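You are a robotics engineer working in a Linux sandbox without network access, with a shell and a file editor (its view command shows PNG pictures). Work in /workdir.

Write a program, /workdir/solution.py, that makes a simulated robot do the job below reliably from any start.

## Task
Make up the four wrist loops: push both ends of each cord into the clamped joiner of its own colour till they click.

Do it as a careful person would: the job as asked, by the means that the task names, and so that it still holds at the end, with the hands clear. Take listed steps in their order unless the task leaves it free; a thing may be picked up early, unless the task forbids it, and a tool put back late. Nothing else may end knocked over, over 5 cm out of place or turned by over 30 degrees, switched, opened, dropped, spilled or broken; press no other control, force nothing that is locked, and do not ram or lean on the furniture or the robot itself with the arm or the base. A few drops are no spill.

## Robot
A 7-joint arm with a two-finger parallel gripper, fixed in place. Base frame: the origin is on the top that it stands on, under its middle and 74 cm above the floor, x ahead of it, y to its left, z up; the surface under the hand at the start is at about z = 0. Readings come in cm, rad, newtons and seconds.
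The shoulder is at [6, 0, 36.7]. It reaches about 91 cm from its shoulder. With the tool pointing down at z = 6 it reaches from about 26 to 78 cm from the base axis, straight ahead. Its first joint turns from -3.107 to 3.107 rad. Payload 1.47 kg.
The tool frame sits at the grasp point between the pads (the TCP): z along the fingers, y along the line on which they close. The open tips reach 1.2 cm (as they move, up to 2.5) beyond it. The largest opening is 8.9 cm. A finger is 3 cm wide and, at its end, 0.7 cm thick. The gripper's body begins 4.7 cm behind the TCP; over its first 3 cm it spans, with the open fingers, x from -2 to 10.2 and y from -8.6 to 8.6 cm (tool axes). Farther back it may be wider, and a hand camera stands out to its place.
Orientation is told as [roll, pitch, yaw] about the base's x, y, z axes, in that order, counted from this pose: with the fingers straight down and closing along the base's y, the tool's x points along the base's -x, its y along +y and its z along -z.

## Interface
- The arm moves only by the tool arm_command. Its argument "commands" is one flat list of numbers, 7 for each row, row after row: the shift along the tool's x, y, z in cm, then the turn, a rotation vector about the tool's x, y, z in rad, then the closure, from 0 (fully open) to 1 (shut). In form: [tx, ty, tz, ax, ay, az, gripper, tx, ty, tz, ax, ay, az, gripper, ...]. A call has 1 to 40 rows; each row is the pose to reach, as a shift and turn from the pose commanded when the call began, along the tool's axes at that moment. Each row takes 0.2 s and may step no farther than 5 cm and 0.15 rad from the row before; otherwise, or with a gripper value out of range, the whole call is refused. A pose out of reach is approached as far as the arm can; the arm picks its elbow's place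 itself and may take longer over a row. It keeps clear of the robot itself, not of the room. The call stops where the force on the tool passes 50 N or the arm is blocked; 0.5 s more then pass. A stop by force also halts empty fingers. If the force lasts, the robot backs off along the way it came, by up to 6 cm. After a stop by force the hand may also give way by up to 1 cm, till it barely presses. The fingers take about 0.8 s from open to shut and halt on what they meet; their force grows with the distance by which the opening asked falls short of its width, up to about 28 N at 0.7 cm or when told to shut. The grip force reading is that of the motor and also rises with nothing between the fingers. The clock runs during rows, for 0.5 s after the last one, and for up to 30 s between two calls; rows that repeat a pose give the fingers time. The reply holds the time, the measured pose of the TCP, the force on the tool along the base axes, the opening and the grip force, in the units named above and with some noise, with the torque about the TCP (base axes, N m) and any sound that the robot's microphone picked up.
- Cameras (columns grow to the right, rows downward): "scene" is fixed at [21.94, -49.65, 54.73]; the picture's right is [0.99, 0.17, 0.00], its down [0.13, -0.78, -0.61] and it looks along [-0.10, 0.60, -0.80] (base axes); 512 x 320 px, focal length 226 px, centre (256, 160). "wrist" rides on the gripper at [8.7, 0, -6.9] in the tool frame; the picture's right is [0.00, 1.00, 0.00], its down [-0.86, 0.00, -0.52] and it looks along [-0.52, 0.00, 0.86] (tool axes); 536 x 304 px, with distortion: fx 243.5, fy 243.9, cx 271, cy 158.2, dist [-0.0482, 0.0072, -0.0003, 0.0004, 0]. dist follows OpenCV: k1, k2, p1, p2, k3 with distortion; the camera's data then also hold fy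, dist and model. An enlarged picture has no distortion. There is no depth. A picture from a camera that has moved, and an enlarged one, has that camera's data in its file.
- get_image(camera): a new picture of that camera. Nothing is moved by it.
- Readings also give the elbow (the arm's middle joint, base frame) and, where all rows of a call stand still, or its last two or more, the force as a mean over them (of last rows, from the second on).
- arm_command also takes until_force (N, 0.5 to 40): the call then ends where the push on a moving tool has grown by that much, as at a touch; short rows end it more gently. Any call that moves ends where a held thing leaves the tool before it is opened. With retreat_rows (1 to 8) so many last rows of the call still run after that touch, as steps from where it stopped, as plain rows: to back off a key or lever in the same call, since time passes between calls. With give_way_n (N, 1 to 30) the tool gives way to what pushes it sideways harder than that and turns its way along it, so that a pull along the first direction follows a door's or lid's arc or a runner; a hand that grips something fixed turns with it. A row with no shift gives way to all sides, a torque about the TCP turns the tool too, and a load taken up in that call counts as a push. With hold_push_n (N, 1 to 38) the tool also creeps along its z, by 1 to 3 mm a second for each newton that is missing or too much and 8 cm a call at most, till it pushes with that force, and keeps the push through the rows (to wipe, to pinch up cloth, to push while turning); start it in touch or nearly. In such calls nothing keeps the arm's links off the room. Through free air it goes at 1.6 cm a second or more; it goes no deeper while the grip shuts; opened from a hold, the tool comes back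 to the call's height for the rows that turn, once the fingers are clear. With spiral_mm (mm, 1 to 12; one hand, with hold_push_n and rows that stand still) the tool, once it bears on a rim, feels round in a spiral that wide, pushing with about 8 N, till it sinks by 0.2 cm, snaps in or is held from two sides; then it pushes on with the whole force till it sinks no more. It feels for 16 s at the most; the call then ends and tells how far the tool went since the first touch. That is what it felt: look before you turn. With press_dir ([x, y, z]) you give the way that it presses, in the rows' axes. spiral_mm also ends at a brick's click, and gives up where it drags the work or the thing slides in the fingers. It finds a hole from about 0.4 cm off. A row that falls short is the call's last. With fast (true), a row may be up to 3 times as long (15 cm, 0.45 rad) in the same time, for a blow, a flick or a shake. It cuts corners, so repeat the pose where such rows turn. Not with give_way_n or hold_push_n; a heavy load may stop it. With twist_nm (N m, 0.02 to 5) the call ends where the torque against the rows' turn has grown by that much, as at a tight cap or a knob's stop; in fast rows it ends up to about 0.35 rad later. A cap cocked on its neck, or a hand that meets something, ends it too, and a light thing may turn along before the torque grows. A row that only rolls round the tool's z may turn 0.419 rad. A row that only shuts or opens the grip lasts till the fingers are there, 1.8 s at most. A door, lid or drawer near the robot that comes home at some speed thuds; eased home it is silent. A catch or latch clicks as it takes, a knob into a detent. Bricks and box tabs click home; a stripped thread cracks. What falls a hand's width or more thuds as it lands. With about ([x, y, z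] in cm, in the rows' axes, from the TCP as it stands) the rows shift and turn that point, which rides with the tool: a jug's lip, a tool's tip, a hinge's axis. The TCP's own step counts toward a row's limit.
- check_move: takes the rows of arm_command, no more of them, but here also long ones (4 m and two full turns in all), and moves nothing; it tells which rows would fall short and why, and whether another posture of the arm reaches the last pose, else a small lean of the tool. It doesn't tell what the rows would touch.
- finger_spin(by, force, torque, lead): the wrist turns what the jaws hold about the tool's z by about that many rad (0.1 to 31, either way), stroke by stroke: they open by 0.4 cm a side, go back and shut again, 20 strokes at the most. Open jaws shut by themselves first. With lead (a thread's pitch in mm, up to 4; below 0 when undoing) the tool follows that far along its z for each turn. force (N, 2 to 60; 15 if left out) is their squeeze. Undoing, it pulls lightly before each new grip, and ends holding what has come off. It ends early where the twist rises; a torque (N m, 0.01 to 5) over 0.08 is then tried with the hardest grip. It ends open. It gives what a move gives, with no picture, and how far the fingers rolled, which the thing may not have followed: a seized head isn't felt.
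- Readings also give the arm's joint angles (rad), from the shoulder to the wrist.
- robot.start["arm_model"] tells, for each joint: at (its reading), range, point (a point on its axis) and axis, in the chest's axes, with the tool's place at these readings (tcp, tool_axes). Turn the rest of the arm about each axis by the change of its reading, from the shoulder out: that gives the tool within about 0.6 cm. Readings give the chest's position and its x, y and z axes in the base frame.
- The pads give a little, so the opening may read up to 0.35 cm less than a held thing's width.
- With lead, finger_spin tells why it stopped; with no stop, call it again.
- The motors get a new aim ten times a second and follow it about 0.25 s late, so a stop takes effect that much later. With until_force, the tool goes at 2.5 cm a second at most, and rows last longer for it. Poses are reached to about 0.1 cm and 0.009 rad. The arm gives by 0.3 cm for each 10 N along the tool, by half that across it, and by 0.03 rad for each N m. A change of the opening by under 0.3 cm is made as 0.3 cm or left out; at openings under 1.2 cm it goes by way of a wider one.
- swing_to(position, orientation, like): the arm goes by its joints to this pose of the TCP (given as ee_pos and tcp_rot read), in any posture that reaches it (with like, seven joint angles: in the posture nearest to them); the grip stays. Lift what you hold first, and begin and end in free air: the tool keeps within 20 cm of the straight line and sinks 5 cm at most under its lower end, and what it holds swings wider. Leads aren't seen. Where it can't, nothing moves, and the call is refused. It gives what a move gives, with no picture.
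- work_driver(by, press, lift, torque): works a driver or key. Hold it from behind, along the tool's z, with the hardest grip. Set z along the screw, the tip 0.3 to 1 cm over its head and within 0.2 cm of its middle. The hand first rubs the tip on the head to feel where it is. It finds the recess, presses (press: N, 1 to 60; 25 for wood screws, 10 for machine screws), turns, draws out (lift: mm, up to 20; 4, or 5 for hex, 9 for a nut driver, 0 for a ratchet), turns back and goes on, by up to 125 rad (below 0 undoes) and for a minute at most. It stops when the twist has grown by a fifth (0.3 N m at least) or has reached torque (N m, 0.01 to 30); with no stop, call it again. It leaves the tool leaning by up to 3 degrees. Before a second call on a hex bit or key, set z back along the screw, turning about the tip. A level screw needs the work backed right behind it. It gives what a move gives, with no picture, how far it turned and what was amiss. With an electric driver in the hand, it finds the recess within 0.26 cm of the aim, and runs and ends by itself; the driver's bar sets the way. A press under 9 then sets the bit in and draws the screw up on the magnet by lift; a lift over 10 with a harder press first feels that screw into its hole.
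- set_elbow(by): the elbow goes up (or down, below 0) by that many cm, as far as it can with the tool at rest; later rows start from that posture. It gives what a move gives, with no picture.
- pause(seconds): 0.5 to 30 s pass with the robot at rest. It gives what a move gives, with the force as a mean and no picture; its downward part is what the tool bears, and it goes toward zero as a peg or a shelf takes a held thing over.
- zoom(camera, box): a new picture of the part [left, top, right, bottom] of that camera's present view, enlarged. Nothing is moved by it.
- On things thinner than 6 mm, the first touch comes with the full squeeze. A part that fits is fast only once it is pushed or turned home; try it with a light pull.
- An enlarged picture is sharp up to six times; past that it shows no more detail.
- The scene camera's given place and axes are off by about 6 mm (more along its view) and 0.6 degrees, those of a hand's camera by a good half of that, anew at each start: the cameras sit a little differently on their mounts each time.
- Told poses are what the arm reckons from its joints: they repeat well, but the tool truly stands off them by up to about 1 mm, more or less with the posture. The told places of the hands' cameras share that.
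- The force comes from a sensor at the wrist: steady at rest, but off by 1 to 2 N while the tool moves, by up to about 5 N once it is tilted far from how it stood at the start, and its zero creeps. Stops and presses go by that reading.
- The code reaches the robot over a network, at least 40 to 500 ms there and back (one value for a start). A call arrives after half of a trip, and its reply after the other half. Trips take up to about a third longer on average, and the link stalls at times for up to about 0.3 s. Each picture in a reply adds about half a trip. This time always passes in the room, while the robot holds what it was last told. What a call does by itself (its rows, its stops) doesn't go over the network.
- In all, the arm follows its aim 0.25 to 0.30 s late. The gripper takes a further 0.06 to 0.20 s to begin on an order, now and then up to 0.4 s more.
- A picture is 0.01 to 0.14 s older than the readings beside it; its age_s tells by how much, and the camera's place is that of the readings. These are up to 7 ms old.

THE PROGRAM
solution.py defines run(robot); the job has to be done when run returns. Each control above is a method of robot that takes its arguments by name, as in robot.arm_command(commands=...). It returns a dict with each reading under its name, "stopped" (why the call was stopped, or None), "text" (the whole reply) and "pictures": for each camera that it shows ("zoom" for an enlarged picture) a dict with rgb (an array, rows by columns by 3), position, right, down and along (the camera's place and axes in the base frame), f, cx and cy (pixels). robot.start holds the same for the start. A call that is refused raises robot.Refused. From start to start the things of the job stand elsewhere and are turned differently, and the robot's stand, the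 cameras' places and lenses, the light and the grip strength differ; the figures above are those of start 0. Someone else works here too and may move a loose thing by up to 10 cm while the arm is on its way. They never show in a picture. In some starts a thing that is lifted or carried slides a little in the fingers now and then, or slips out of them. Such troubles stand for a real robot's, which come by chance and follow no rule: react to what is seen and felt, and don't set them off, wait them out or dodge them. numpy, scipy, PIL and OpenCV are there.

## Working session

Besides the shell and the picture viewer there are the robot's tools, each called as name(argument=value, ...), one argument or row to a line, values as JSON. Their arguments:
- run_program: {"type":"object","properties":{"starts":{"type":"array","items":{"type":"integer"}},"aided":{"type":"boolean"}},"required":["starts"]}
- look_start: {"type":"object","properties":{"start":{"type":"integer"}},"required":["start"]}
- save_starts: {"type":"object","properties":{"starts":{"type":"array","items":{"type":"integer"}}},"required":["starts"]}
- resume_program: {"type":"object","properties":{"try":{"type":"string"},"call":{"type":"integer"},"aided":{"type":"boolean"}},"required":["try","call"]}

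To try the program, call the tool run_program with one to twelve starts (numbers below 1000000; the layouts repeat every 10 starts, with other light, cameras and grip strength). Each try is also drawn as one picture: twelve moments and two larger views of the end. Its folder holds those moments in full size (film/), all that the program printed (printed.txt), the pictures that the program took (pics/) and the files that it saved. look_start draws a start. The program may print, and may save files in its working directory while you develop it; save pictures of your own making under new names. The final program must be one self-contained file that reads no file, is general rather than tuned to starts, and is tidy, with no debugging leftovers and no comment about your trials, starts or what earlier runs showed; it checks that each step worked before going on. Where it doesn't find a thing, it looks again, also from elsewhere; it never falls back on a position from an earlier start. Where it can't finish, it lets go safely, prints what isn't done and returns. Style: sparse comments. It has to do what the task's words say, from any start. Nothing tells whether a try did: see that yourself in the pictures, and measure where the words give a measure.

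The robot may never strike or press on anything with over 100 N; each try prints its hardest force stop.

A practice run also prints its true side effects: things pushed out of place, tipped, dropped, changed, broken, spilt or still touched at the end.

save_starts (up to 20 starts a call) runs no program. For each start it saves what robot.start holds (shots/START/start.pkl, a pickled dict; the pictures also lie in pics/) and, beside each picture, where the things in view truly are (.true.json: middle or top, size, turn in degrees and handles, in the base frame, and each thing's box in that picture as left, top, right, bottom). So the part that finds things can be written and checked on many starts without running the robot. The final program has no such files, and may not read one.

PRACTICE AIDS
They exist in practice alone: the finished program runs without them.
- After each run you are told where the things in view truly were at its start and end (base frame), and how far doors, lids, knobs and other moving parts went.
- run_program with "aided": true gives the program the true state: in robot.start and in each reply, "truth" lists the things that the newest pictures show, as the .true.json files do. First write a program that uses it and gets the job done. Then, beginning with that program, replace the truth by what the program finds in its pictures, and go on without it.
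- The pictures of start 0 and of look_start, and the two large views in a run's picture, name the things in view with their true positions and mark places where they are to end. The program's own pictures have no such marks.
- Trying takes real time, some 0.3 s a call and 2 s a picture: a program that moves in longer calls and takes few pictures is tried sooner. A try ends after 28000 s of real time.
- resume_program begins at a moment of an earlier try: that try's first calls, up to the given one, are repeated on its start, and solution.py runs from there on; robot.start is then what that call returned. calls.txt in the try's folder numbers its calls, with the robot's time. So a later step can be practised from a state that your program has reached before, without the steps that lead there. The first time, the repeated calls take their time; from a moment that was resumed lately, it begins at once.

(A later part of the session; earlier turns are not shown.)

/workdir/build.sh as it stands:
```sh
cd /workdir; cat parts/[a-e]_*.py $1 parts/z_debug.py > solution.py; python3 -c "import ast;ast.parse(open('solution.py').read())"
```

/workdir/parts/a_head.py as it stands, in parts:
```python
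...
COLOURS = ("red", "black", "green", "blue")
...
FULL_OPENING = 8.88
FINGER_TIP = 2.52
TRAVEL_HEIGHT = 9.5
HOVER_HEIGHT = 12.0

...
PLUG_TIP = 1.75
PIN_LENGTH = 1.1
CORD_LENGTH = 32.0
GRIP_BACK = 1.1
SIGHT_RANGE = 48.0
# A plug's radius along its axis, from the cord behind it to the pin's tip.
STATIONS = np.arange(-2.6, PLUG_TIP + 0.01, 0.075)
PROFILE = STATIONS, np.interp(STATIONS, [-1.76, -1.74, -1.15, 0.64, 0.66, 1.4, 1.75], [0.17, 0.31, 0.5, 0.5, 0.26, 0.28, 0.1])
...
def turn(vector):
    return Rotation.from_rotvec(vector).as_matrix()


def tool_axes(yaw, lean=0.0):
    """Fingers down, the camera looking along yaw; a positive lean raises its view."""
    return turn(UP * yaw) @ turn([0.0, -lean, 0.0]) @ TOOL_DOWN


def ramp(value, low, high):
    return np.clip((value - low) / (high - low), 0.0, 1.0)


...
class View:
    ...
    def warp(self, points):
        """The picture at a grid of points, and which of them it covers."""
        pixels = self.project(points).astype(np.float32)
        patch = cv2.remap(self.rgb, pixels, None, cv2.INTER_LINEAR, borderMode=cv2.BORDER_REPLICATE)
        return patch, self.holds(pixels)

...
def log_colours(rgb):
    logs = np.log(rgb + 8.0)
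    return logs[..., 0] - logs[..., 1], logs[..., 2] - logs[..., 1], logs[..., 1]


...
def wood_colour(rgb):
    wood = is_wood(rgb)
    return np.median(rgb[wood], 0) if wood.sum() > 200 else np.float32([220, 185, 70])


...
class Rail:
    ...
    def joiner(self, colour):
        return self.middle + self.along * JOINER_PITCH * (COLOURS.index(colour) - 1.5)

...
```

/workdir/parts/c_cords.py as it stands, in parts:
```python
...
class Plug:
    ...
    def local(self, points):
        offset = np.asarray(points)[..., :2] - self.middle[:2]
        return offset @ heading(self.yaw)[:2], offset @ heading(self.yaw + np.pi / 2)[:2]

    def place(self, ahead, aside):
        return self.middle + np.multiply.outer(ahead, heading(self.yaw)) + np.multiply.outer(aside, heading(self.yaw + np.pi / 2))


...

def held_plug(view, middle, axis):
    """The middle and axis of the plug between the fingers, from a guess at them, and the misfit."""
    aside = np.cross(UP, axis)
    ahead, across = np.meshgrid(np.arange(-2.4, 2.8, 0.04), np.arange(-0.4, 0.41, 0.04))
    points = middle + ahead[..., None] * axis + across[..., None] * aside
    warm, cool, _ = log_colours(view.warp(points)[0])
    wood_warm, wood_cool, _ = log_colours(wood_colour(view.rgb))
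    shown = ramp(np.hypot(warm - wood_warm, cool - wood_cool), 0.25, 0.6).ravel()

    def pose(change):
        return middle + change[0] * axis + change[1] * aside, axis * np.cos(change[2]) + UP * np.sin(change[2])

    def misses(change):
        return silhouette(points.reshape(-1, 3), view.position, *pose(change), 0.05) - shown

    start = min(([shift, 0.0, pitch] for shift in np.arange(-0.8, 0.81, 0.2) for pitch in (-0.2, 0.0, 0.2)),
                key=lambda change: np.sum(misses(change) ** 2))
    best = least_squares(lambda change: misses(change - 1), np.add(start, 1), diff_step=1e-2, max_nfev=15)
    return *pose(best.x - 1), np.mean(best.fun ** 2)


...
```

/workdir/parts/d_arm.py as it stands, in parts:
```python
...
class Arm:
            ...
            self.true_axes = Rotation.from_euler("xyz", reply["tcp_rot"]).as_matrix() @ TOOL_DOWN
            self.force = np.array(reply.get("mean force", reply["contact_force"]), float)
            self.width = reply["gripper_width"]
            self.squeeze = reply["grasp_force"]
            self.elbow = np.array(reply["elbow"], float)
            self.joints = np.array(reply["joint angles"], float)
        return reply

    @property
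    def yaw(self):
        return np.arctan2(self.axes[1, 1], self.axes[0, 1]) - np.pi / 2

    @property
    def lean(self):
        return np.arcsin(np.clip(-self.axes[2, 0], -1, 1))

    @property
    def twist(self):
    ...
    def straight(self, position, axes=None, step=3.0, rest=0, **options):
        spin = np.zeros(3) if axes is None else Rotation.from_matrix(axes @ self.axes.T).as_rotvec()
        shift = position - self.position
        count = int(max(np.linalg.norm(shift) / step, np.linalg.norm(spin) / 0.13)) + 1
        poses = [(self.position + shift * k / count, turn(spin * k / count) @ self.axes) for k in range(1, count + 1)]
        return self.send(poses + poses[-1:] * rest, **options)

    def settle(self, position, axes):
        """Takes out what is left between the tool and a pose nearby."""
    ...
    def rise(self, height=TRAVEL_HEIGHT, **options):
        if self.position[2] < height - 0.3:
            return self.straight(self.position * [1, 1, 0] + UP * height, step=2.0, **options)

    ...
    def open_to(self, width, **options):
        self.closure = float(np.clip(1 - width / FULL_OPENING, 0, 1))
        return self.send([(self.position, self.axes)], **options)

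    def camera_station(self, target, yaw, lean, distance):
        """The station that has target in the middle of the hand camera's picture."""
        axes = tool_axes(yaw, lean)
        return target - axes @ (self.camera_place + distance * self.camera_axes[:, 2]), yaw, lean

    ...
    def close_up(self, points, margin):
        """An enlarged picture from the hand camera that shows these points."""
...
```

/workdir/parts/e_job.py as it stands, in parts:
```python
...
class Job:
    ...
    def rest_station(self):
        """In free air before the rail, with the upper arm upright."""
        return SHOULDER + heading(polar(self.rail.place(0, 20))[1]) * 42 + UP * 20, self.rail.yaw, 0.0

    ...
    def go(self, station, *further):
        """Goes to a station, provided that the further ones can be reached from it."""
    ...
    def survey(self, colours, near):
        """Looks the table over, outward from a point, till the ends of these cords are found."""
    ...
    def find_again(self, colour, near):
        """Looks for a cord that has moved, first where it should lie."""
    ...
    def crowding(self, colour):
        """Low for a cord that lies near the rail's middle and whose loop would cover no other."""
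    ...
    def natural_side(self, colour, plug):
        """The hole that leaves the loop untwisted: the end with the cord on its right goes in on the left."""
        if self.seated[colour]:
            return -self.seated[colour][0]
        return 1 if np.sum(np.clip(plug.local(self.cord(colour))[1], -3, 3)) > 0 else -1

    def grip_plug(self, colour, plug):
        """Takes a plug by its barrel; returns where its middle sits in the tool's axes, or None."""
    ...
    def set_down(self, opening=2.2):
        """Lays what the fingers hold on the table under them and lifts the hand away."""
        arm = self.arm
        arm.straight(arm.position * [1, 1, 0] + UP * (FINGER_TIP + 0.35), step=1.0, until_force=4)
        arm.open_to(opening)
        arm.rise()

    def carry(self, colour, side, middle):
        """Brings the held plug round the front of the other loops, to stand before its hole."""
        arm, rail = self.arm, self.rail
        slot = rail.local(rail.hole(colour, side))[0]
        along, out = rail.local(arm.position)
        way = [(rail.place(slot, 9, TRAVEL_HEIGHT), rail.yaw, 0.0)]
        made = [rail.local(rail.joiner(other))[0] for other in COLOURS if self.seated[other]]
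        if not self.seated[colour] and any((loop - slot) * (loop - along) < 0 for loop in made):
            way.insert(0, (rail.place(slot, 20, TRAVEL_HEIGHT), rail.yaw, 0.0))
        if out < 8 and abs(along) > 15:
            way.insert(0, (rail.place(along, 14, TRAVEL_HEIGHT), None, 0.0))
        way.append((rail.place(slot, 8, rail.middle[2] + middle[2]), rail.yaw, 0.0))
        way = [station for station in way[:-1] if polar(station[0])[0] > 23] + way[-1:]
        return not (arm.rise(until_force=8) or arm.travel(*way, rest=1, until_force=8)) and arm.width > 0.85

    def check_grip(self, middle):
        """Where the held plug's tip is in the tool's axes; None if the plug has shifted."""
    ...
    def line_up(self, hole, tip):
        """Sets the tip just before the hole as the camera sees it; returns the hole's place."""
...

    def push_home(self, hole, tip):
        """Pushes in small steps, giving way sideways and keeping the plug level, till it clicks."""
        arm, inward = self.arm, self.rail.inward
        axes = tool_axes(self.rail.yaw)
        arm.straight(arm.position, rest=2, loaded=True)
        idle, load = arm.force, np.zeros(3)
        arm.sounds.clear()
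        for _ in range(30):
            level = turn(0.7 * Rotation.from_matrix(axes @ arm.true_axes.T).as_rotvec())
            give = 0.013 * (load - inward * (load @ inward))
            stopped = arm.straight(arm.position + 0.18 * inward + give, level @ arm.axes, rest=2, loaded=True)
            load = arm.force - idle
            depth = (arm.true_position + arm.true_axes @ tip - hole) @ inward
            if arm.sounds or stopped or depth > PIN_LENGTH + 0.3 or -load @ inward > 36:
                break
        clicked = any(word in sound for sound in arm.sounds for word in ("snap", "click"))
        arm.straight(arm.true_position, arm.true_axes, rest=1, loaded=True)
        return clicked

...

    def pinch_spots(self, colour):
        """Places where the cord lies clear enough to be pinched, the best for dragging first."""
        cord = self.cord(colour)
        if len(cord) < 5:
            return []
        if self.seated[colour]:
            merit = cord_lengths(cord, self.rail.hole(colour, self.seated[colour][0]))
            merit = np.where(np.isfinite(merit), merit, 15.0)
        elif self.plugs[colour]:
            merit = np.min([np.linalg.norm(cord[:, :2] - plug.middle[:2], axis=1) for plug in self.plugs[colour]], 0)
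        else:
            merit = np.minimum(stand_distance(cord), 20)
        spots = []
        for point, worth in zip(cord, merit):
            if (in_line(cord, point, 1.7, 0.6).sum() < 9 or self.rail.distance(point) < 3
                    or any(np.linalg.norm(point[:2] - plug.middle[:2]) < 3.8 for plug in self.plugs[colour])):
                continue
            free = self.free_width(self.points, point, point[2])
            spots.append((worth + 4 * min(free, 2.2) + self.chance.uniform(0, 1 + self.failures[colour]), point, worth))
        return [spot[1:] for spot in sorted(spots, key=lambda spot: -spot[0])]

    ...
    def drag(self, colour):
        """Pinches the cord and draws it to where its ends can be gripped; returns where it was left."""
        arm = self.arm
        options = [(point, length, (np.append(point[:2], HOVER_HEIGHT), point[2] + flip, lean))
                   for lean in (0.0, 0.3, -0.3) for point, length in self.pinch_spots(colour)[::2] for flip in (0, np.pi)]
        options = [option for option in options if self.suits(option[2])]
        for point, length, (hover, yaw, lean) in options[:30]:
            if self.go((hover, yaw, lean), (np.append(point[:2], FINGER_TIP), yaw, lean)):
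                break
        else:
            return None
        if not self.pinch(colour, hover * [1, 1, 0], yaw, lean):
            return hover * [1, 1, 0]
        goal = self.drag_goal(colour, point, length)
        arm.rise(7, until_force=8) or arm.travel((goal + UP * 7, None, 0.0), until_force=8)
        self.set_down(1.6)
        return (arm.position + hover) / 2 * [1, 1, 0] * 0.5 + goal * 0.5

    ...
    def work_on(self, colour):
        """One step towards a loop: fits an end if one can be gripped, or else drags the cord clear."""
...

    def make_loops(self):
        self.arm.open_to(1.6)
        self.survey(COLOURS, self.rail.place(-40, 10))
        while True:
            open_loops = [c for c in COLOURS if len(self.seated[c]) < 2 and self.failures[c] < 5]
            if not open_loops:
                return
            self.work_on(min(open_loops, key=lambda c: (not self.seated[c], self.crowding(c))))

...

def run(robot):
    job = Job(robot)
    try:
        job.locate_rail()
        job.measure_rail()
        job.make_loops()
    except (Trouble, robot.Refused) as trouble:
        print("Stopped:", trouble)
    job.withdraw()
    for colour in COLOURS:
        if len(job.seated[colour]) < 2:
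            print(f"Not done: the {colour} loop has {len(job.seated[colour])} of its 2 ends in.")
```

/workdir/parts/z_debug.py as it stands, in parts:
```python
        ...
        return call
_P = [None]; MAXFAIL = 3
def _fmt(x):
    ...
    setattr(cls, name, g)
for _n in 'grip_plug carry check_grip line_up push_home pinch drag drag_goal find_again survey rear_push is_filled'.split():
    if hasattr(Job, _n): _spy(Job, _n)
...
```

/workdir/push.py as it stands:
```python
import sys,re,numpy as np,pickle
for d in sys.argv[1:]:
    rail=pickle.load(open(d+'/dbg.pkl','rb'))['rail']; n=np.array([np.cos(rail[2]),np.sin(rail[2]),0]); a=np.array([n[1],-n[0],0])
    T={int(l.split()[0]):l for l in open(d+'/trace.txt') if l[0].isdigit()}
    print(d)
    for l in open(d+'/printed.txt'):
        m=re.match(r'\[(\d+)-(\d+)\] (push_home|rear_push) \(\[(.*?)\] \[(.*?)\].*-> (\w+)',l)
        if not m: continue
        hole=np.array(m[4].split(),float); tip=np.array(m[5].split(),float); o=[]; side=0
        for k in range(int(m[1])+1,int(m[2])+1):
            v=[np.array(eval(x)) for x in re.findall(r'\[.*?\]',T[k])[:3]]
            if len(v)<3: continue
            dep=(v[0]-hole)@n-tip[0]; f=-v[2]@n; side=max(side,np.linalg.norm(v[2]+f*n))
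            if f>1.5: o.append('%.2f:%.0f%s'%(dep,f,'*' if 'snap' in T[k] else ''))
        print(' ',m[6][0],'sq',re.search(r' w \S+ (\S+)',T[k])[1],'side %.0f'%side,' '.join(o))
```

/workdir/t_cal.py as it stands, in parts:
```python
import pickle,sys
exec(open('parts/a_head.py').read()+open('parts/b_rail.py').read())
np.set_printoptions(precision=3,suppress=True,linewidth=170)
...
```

```bash
cd /workdir && python3 - <<'EOF'
import re
p='parts/e_job.py'; s=open(p).read()
a=s.index('    def push_home(self, hole, tip):'); b=s.index('    def pinch_spots(self, colour):')
s=s[:a]+'''    def press(self, hole, tip, from_behind=False):
        """Pushes in small steps with the tool kept level; returns whether it clicked, and the tip's depth."""
        arm, inward = self.arm, self.rail.inward
        axes = tool_axes(self.rail.yaw)
        arm.straight(arm.position, rest=2, loaded=True)
        idle, aside = arm.force, np.zeros(3)
        arm.sounds.clear()
        for _ in range(30):
            level = turn(0.7 * Rotation.from_matrix(axes @ arm.true_axes.T).as_rotvec())
            shift = aside + inward * (0.18 - aside @ inward)
            stopped = arm.straight(arm.position + shift, level @ arm.axes, rest=2, loaded=True)
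            load, offset = arm.force - idle, arm.true_position + arm.true_axes @ tip - hole
            push, depth = -load @ inward, offset @ inward
            # A plug held by its barrel guides the hand; one pushed from behind must be kept on its axis.
            aside = -0.7 * offset if from_behind else 0.013 * load
            hardest = 38 if from_behind else 11 if depth < ENTERED else 25
            if arm.heard_click() or stopped or depth > PIN_LENGTH + 0.25 or push > hardest:
                break
        arm.straight(arm.true_position, arm.true_axes, rest=1, loaded=True)
        return arm.heard_click(), depth

    def rear_push(self, hole, tip):
        """Takes a half-seated plug by its tapered tail, where the pads cannot slip, and pushes it home."""
        arm, axes = self.arm, tool_axes(self.rail.yaw)
        for back in (4.15, 4.55, 4.95):
            arm.open_to(1.6)
            arm.settle(hole - axes @ [-back, *tip[1:]], axes)
            arm.open_to(0)
            if arm.width < 0.9:
                break
        if arm.width < 0.2:
            return False
        reach = FINGER_HALF_WIDTH + PLUG_TIP + np.interp(arm.width, [0.62, 1.0], [1.75, 1.15])
        width = arm.width
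        clicked, depth = self.press(hole, np.array([-reach, *tip[1:]]), from_behind=True)
        return clicked or (depth > PIN_LENGTH - 0.1 and arm.width < width + 0.05)

    def push_home(self, hole, tip):
        clicked, depth = self.press(hole, tip)
        return clicked or (depth > ENTERED and self.arm.width > 0.85 and self.rear_push(hole, tip))

    def fit_end(self, colour, plug):
        """One try at taking a plug from under the hand into its hole."""
        arm = self.arm
        side = self.natural_side(colour, plug)
        middle = self.grip_plug(colour, plug)
        if middle is None:
            return False
        tip = self.check_grip(middle) if self.carry(colour, side, middle) else None
        hole = None if tip is None else self.line_up(self.rail.hole(colour, side), tip)
        if hole is not None and self.push_home(hole, tip):
            self.seated[colour].append(side)
            arm.open_to(1.6)
            arm.rise()
            return True
        out = self.rail.local(arm.position)[1]
        if out < 8 and arm.straight(arm.position - self.rail.inward * (9 - out), step=0.5, until_force=12):
            arm.open_to(1.6)
            arm.rise()
        else:
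            self.set_down()
        return False

'''+s[b:]
s=s.replace('''        if out < 8 and abs(along) > 15:
''','''        if not self.seated[colour] and out < 8 and abs(along) > 15:
''')
a=s.index('    def make_loops(self):'); b=s.index('def run(robot):')
s=s[:a]+'''    def empty_holes(self, colours):
        """Looks down on these joiners; returns the holes, as (colour, side), that show no plug."""
        arm, rail = self.arm, self.rail
        ends = [(colour, side) for colour in colours for side in (-1, 1)]
        holes = np.array([rail.hole(*end) for end in ends])
        barrels = holes[:, None] - np.arange(1.0, 1.7, 0.1)[:, None] * rail.inward
        for swing, lean, behind in ((0.0, -0.25, 3.5), (1.4, 0.0, -2.0), (0.0, -0.3, 0.0)):
            if self.go(arm.camera_station(holes.mean(0) + behind * rail.inward, rail.yaw + swing, lean, 20)):
                view = arm.close_up(barrels.reshape(-1, 3), 25)
                filled = unlike_wood(view, barrels).mean(1)
                self.info = filled
                return [end for end, share in zip(ends, filled) if share < 0.4]
        return []

    def recount(self):
        """Strikes off the ends that have come out again; returns whether there were any."""
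        empty = self.empty_holes(COLOURS[:2]) + self.empty_holes(COLOURS[2:])
        lost = [(colour, side) for colour, side in empty if side in self.seated[colour]]
        for colour, side in lost:
            self.seated[colour].remove(side)
            self.failures[colour] += 1
            self.find_again(colour, self.rail.joiner(colour) * [1, 1, 0] - self.rail.inward * 10)
        return bool(lost)

    def make_loops(self):
        self.arm.open_to(1.6)
        self.survey(COLOURS, self.rail.place(-40, 10))
        while True:
            open_loops = [c for c in COLOURS if len(self.seated[c]) < 2 and self.failures[c] < MOST_SETBACKS]
            if open_loops:
                self.work_on(min(open_loops, key=lambda c: (self.failures[c] // 3, not self.seated[c], self.crowding(c))))
            elif not self.recount():
                return

    def withdraw(self):
        if self.arm.closure == 1:
            self.set_down()
        self.arm.rise()
        if self.rail is not None:
            self.go(self.rest_station())


'''+s[b:]
s=s.replace("return (arm.position + hover) / 2 * [1, 1, 0] * 0.5 + goal * 0.5","return (0.75 * arm.position + 0.25 * hover) * [1, 1, 0]")
open(p,'w').write(s)

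p='parts/a_head.py'; s=open(p).read()
s=s.replace("CORD_LENGTH = 32.0\n","ENTERED = 0.3\n").replace("FINGER_TIP = 2.52\n","FINGER_TIP = 2.52\nFINGER_HALF_WIDTH = 1.5\n").replace("SIGHT_RANGE = 48.0\n","SIGHT_RANGE = 48.0\nMOST_SETBACKS = 9\n")
open(p,'w').write(s)

p='parts/c_cords.py'; s=open(p).read()
s=s.replace('''def held_plug(view, middle, axis):''','''def unlike_wood(view, points):
    """How much (0 to 1) the hue at a grid of points differs from the table's."""
    warm, cool, _ = log_colours(view.warp(points)[0])
    wood_warm, wood_cool, _ = log_colours(wood_colour(view.rgb))
    return ramp(np.hypot(warm - wood_warm, cool - wood_cool), 0.25, 0.6)


def held_plug(view, middle, axis):''')
s=s.replace('''    warm, cool, _ = log_colours(view.warp(points)[0])
    wood_warm, wood_cool, _ = log_colours(wood_colour(view.rgb))
    shown = ramp(np.hypot(warm - wood_warm, cool - wood_cool), 0.25, 0.6).ravel()
''','''    shown = unlike_wood(view, points).ravel()
''')
open(p,'w').write(s)

p='parts/d_arm.py'; s=open(p).read()
s=s.replace('''    @property
    def yaw(self):''','''    def heard_click(self):
        return any(word in sound for sound in self.sounds for word in ("snap", "click"))

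    @property
    def yaw(self):''')
open(p,'w').write(s)

p='parts/z_debug.py'; s=open(p).read()
s=s.replace("MAXFAIL = 3","MAXFAIL = 7").replace("push_home pinch","press pinch").replace("is_filled","empty_holes")
open(p,'w').write(s)
s=open('push.py').read().replace("(push_home|rear_push)","(push_home|press)").replace("-> (\\w+)","-> \\(?(\\w+)"); open('push.py','w').write(s)
EOF
sh build.sh; python3 -c "import solution"; grep -n heard runs/016_start13/calls.txt | head -3; grep -c snap runs/016_start13/trace.txt
```

```text
8
```

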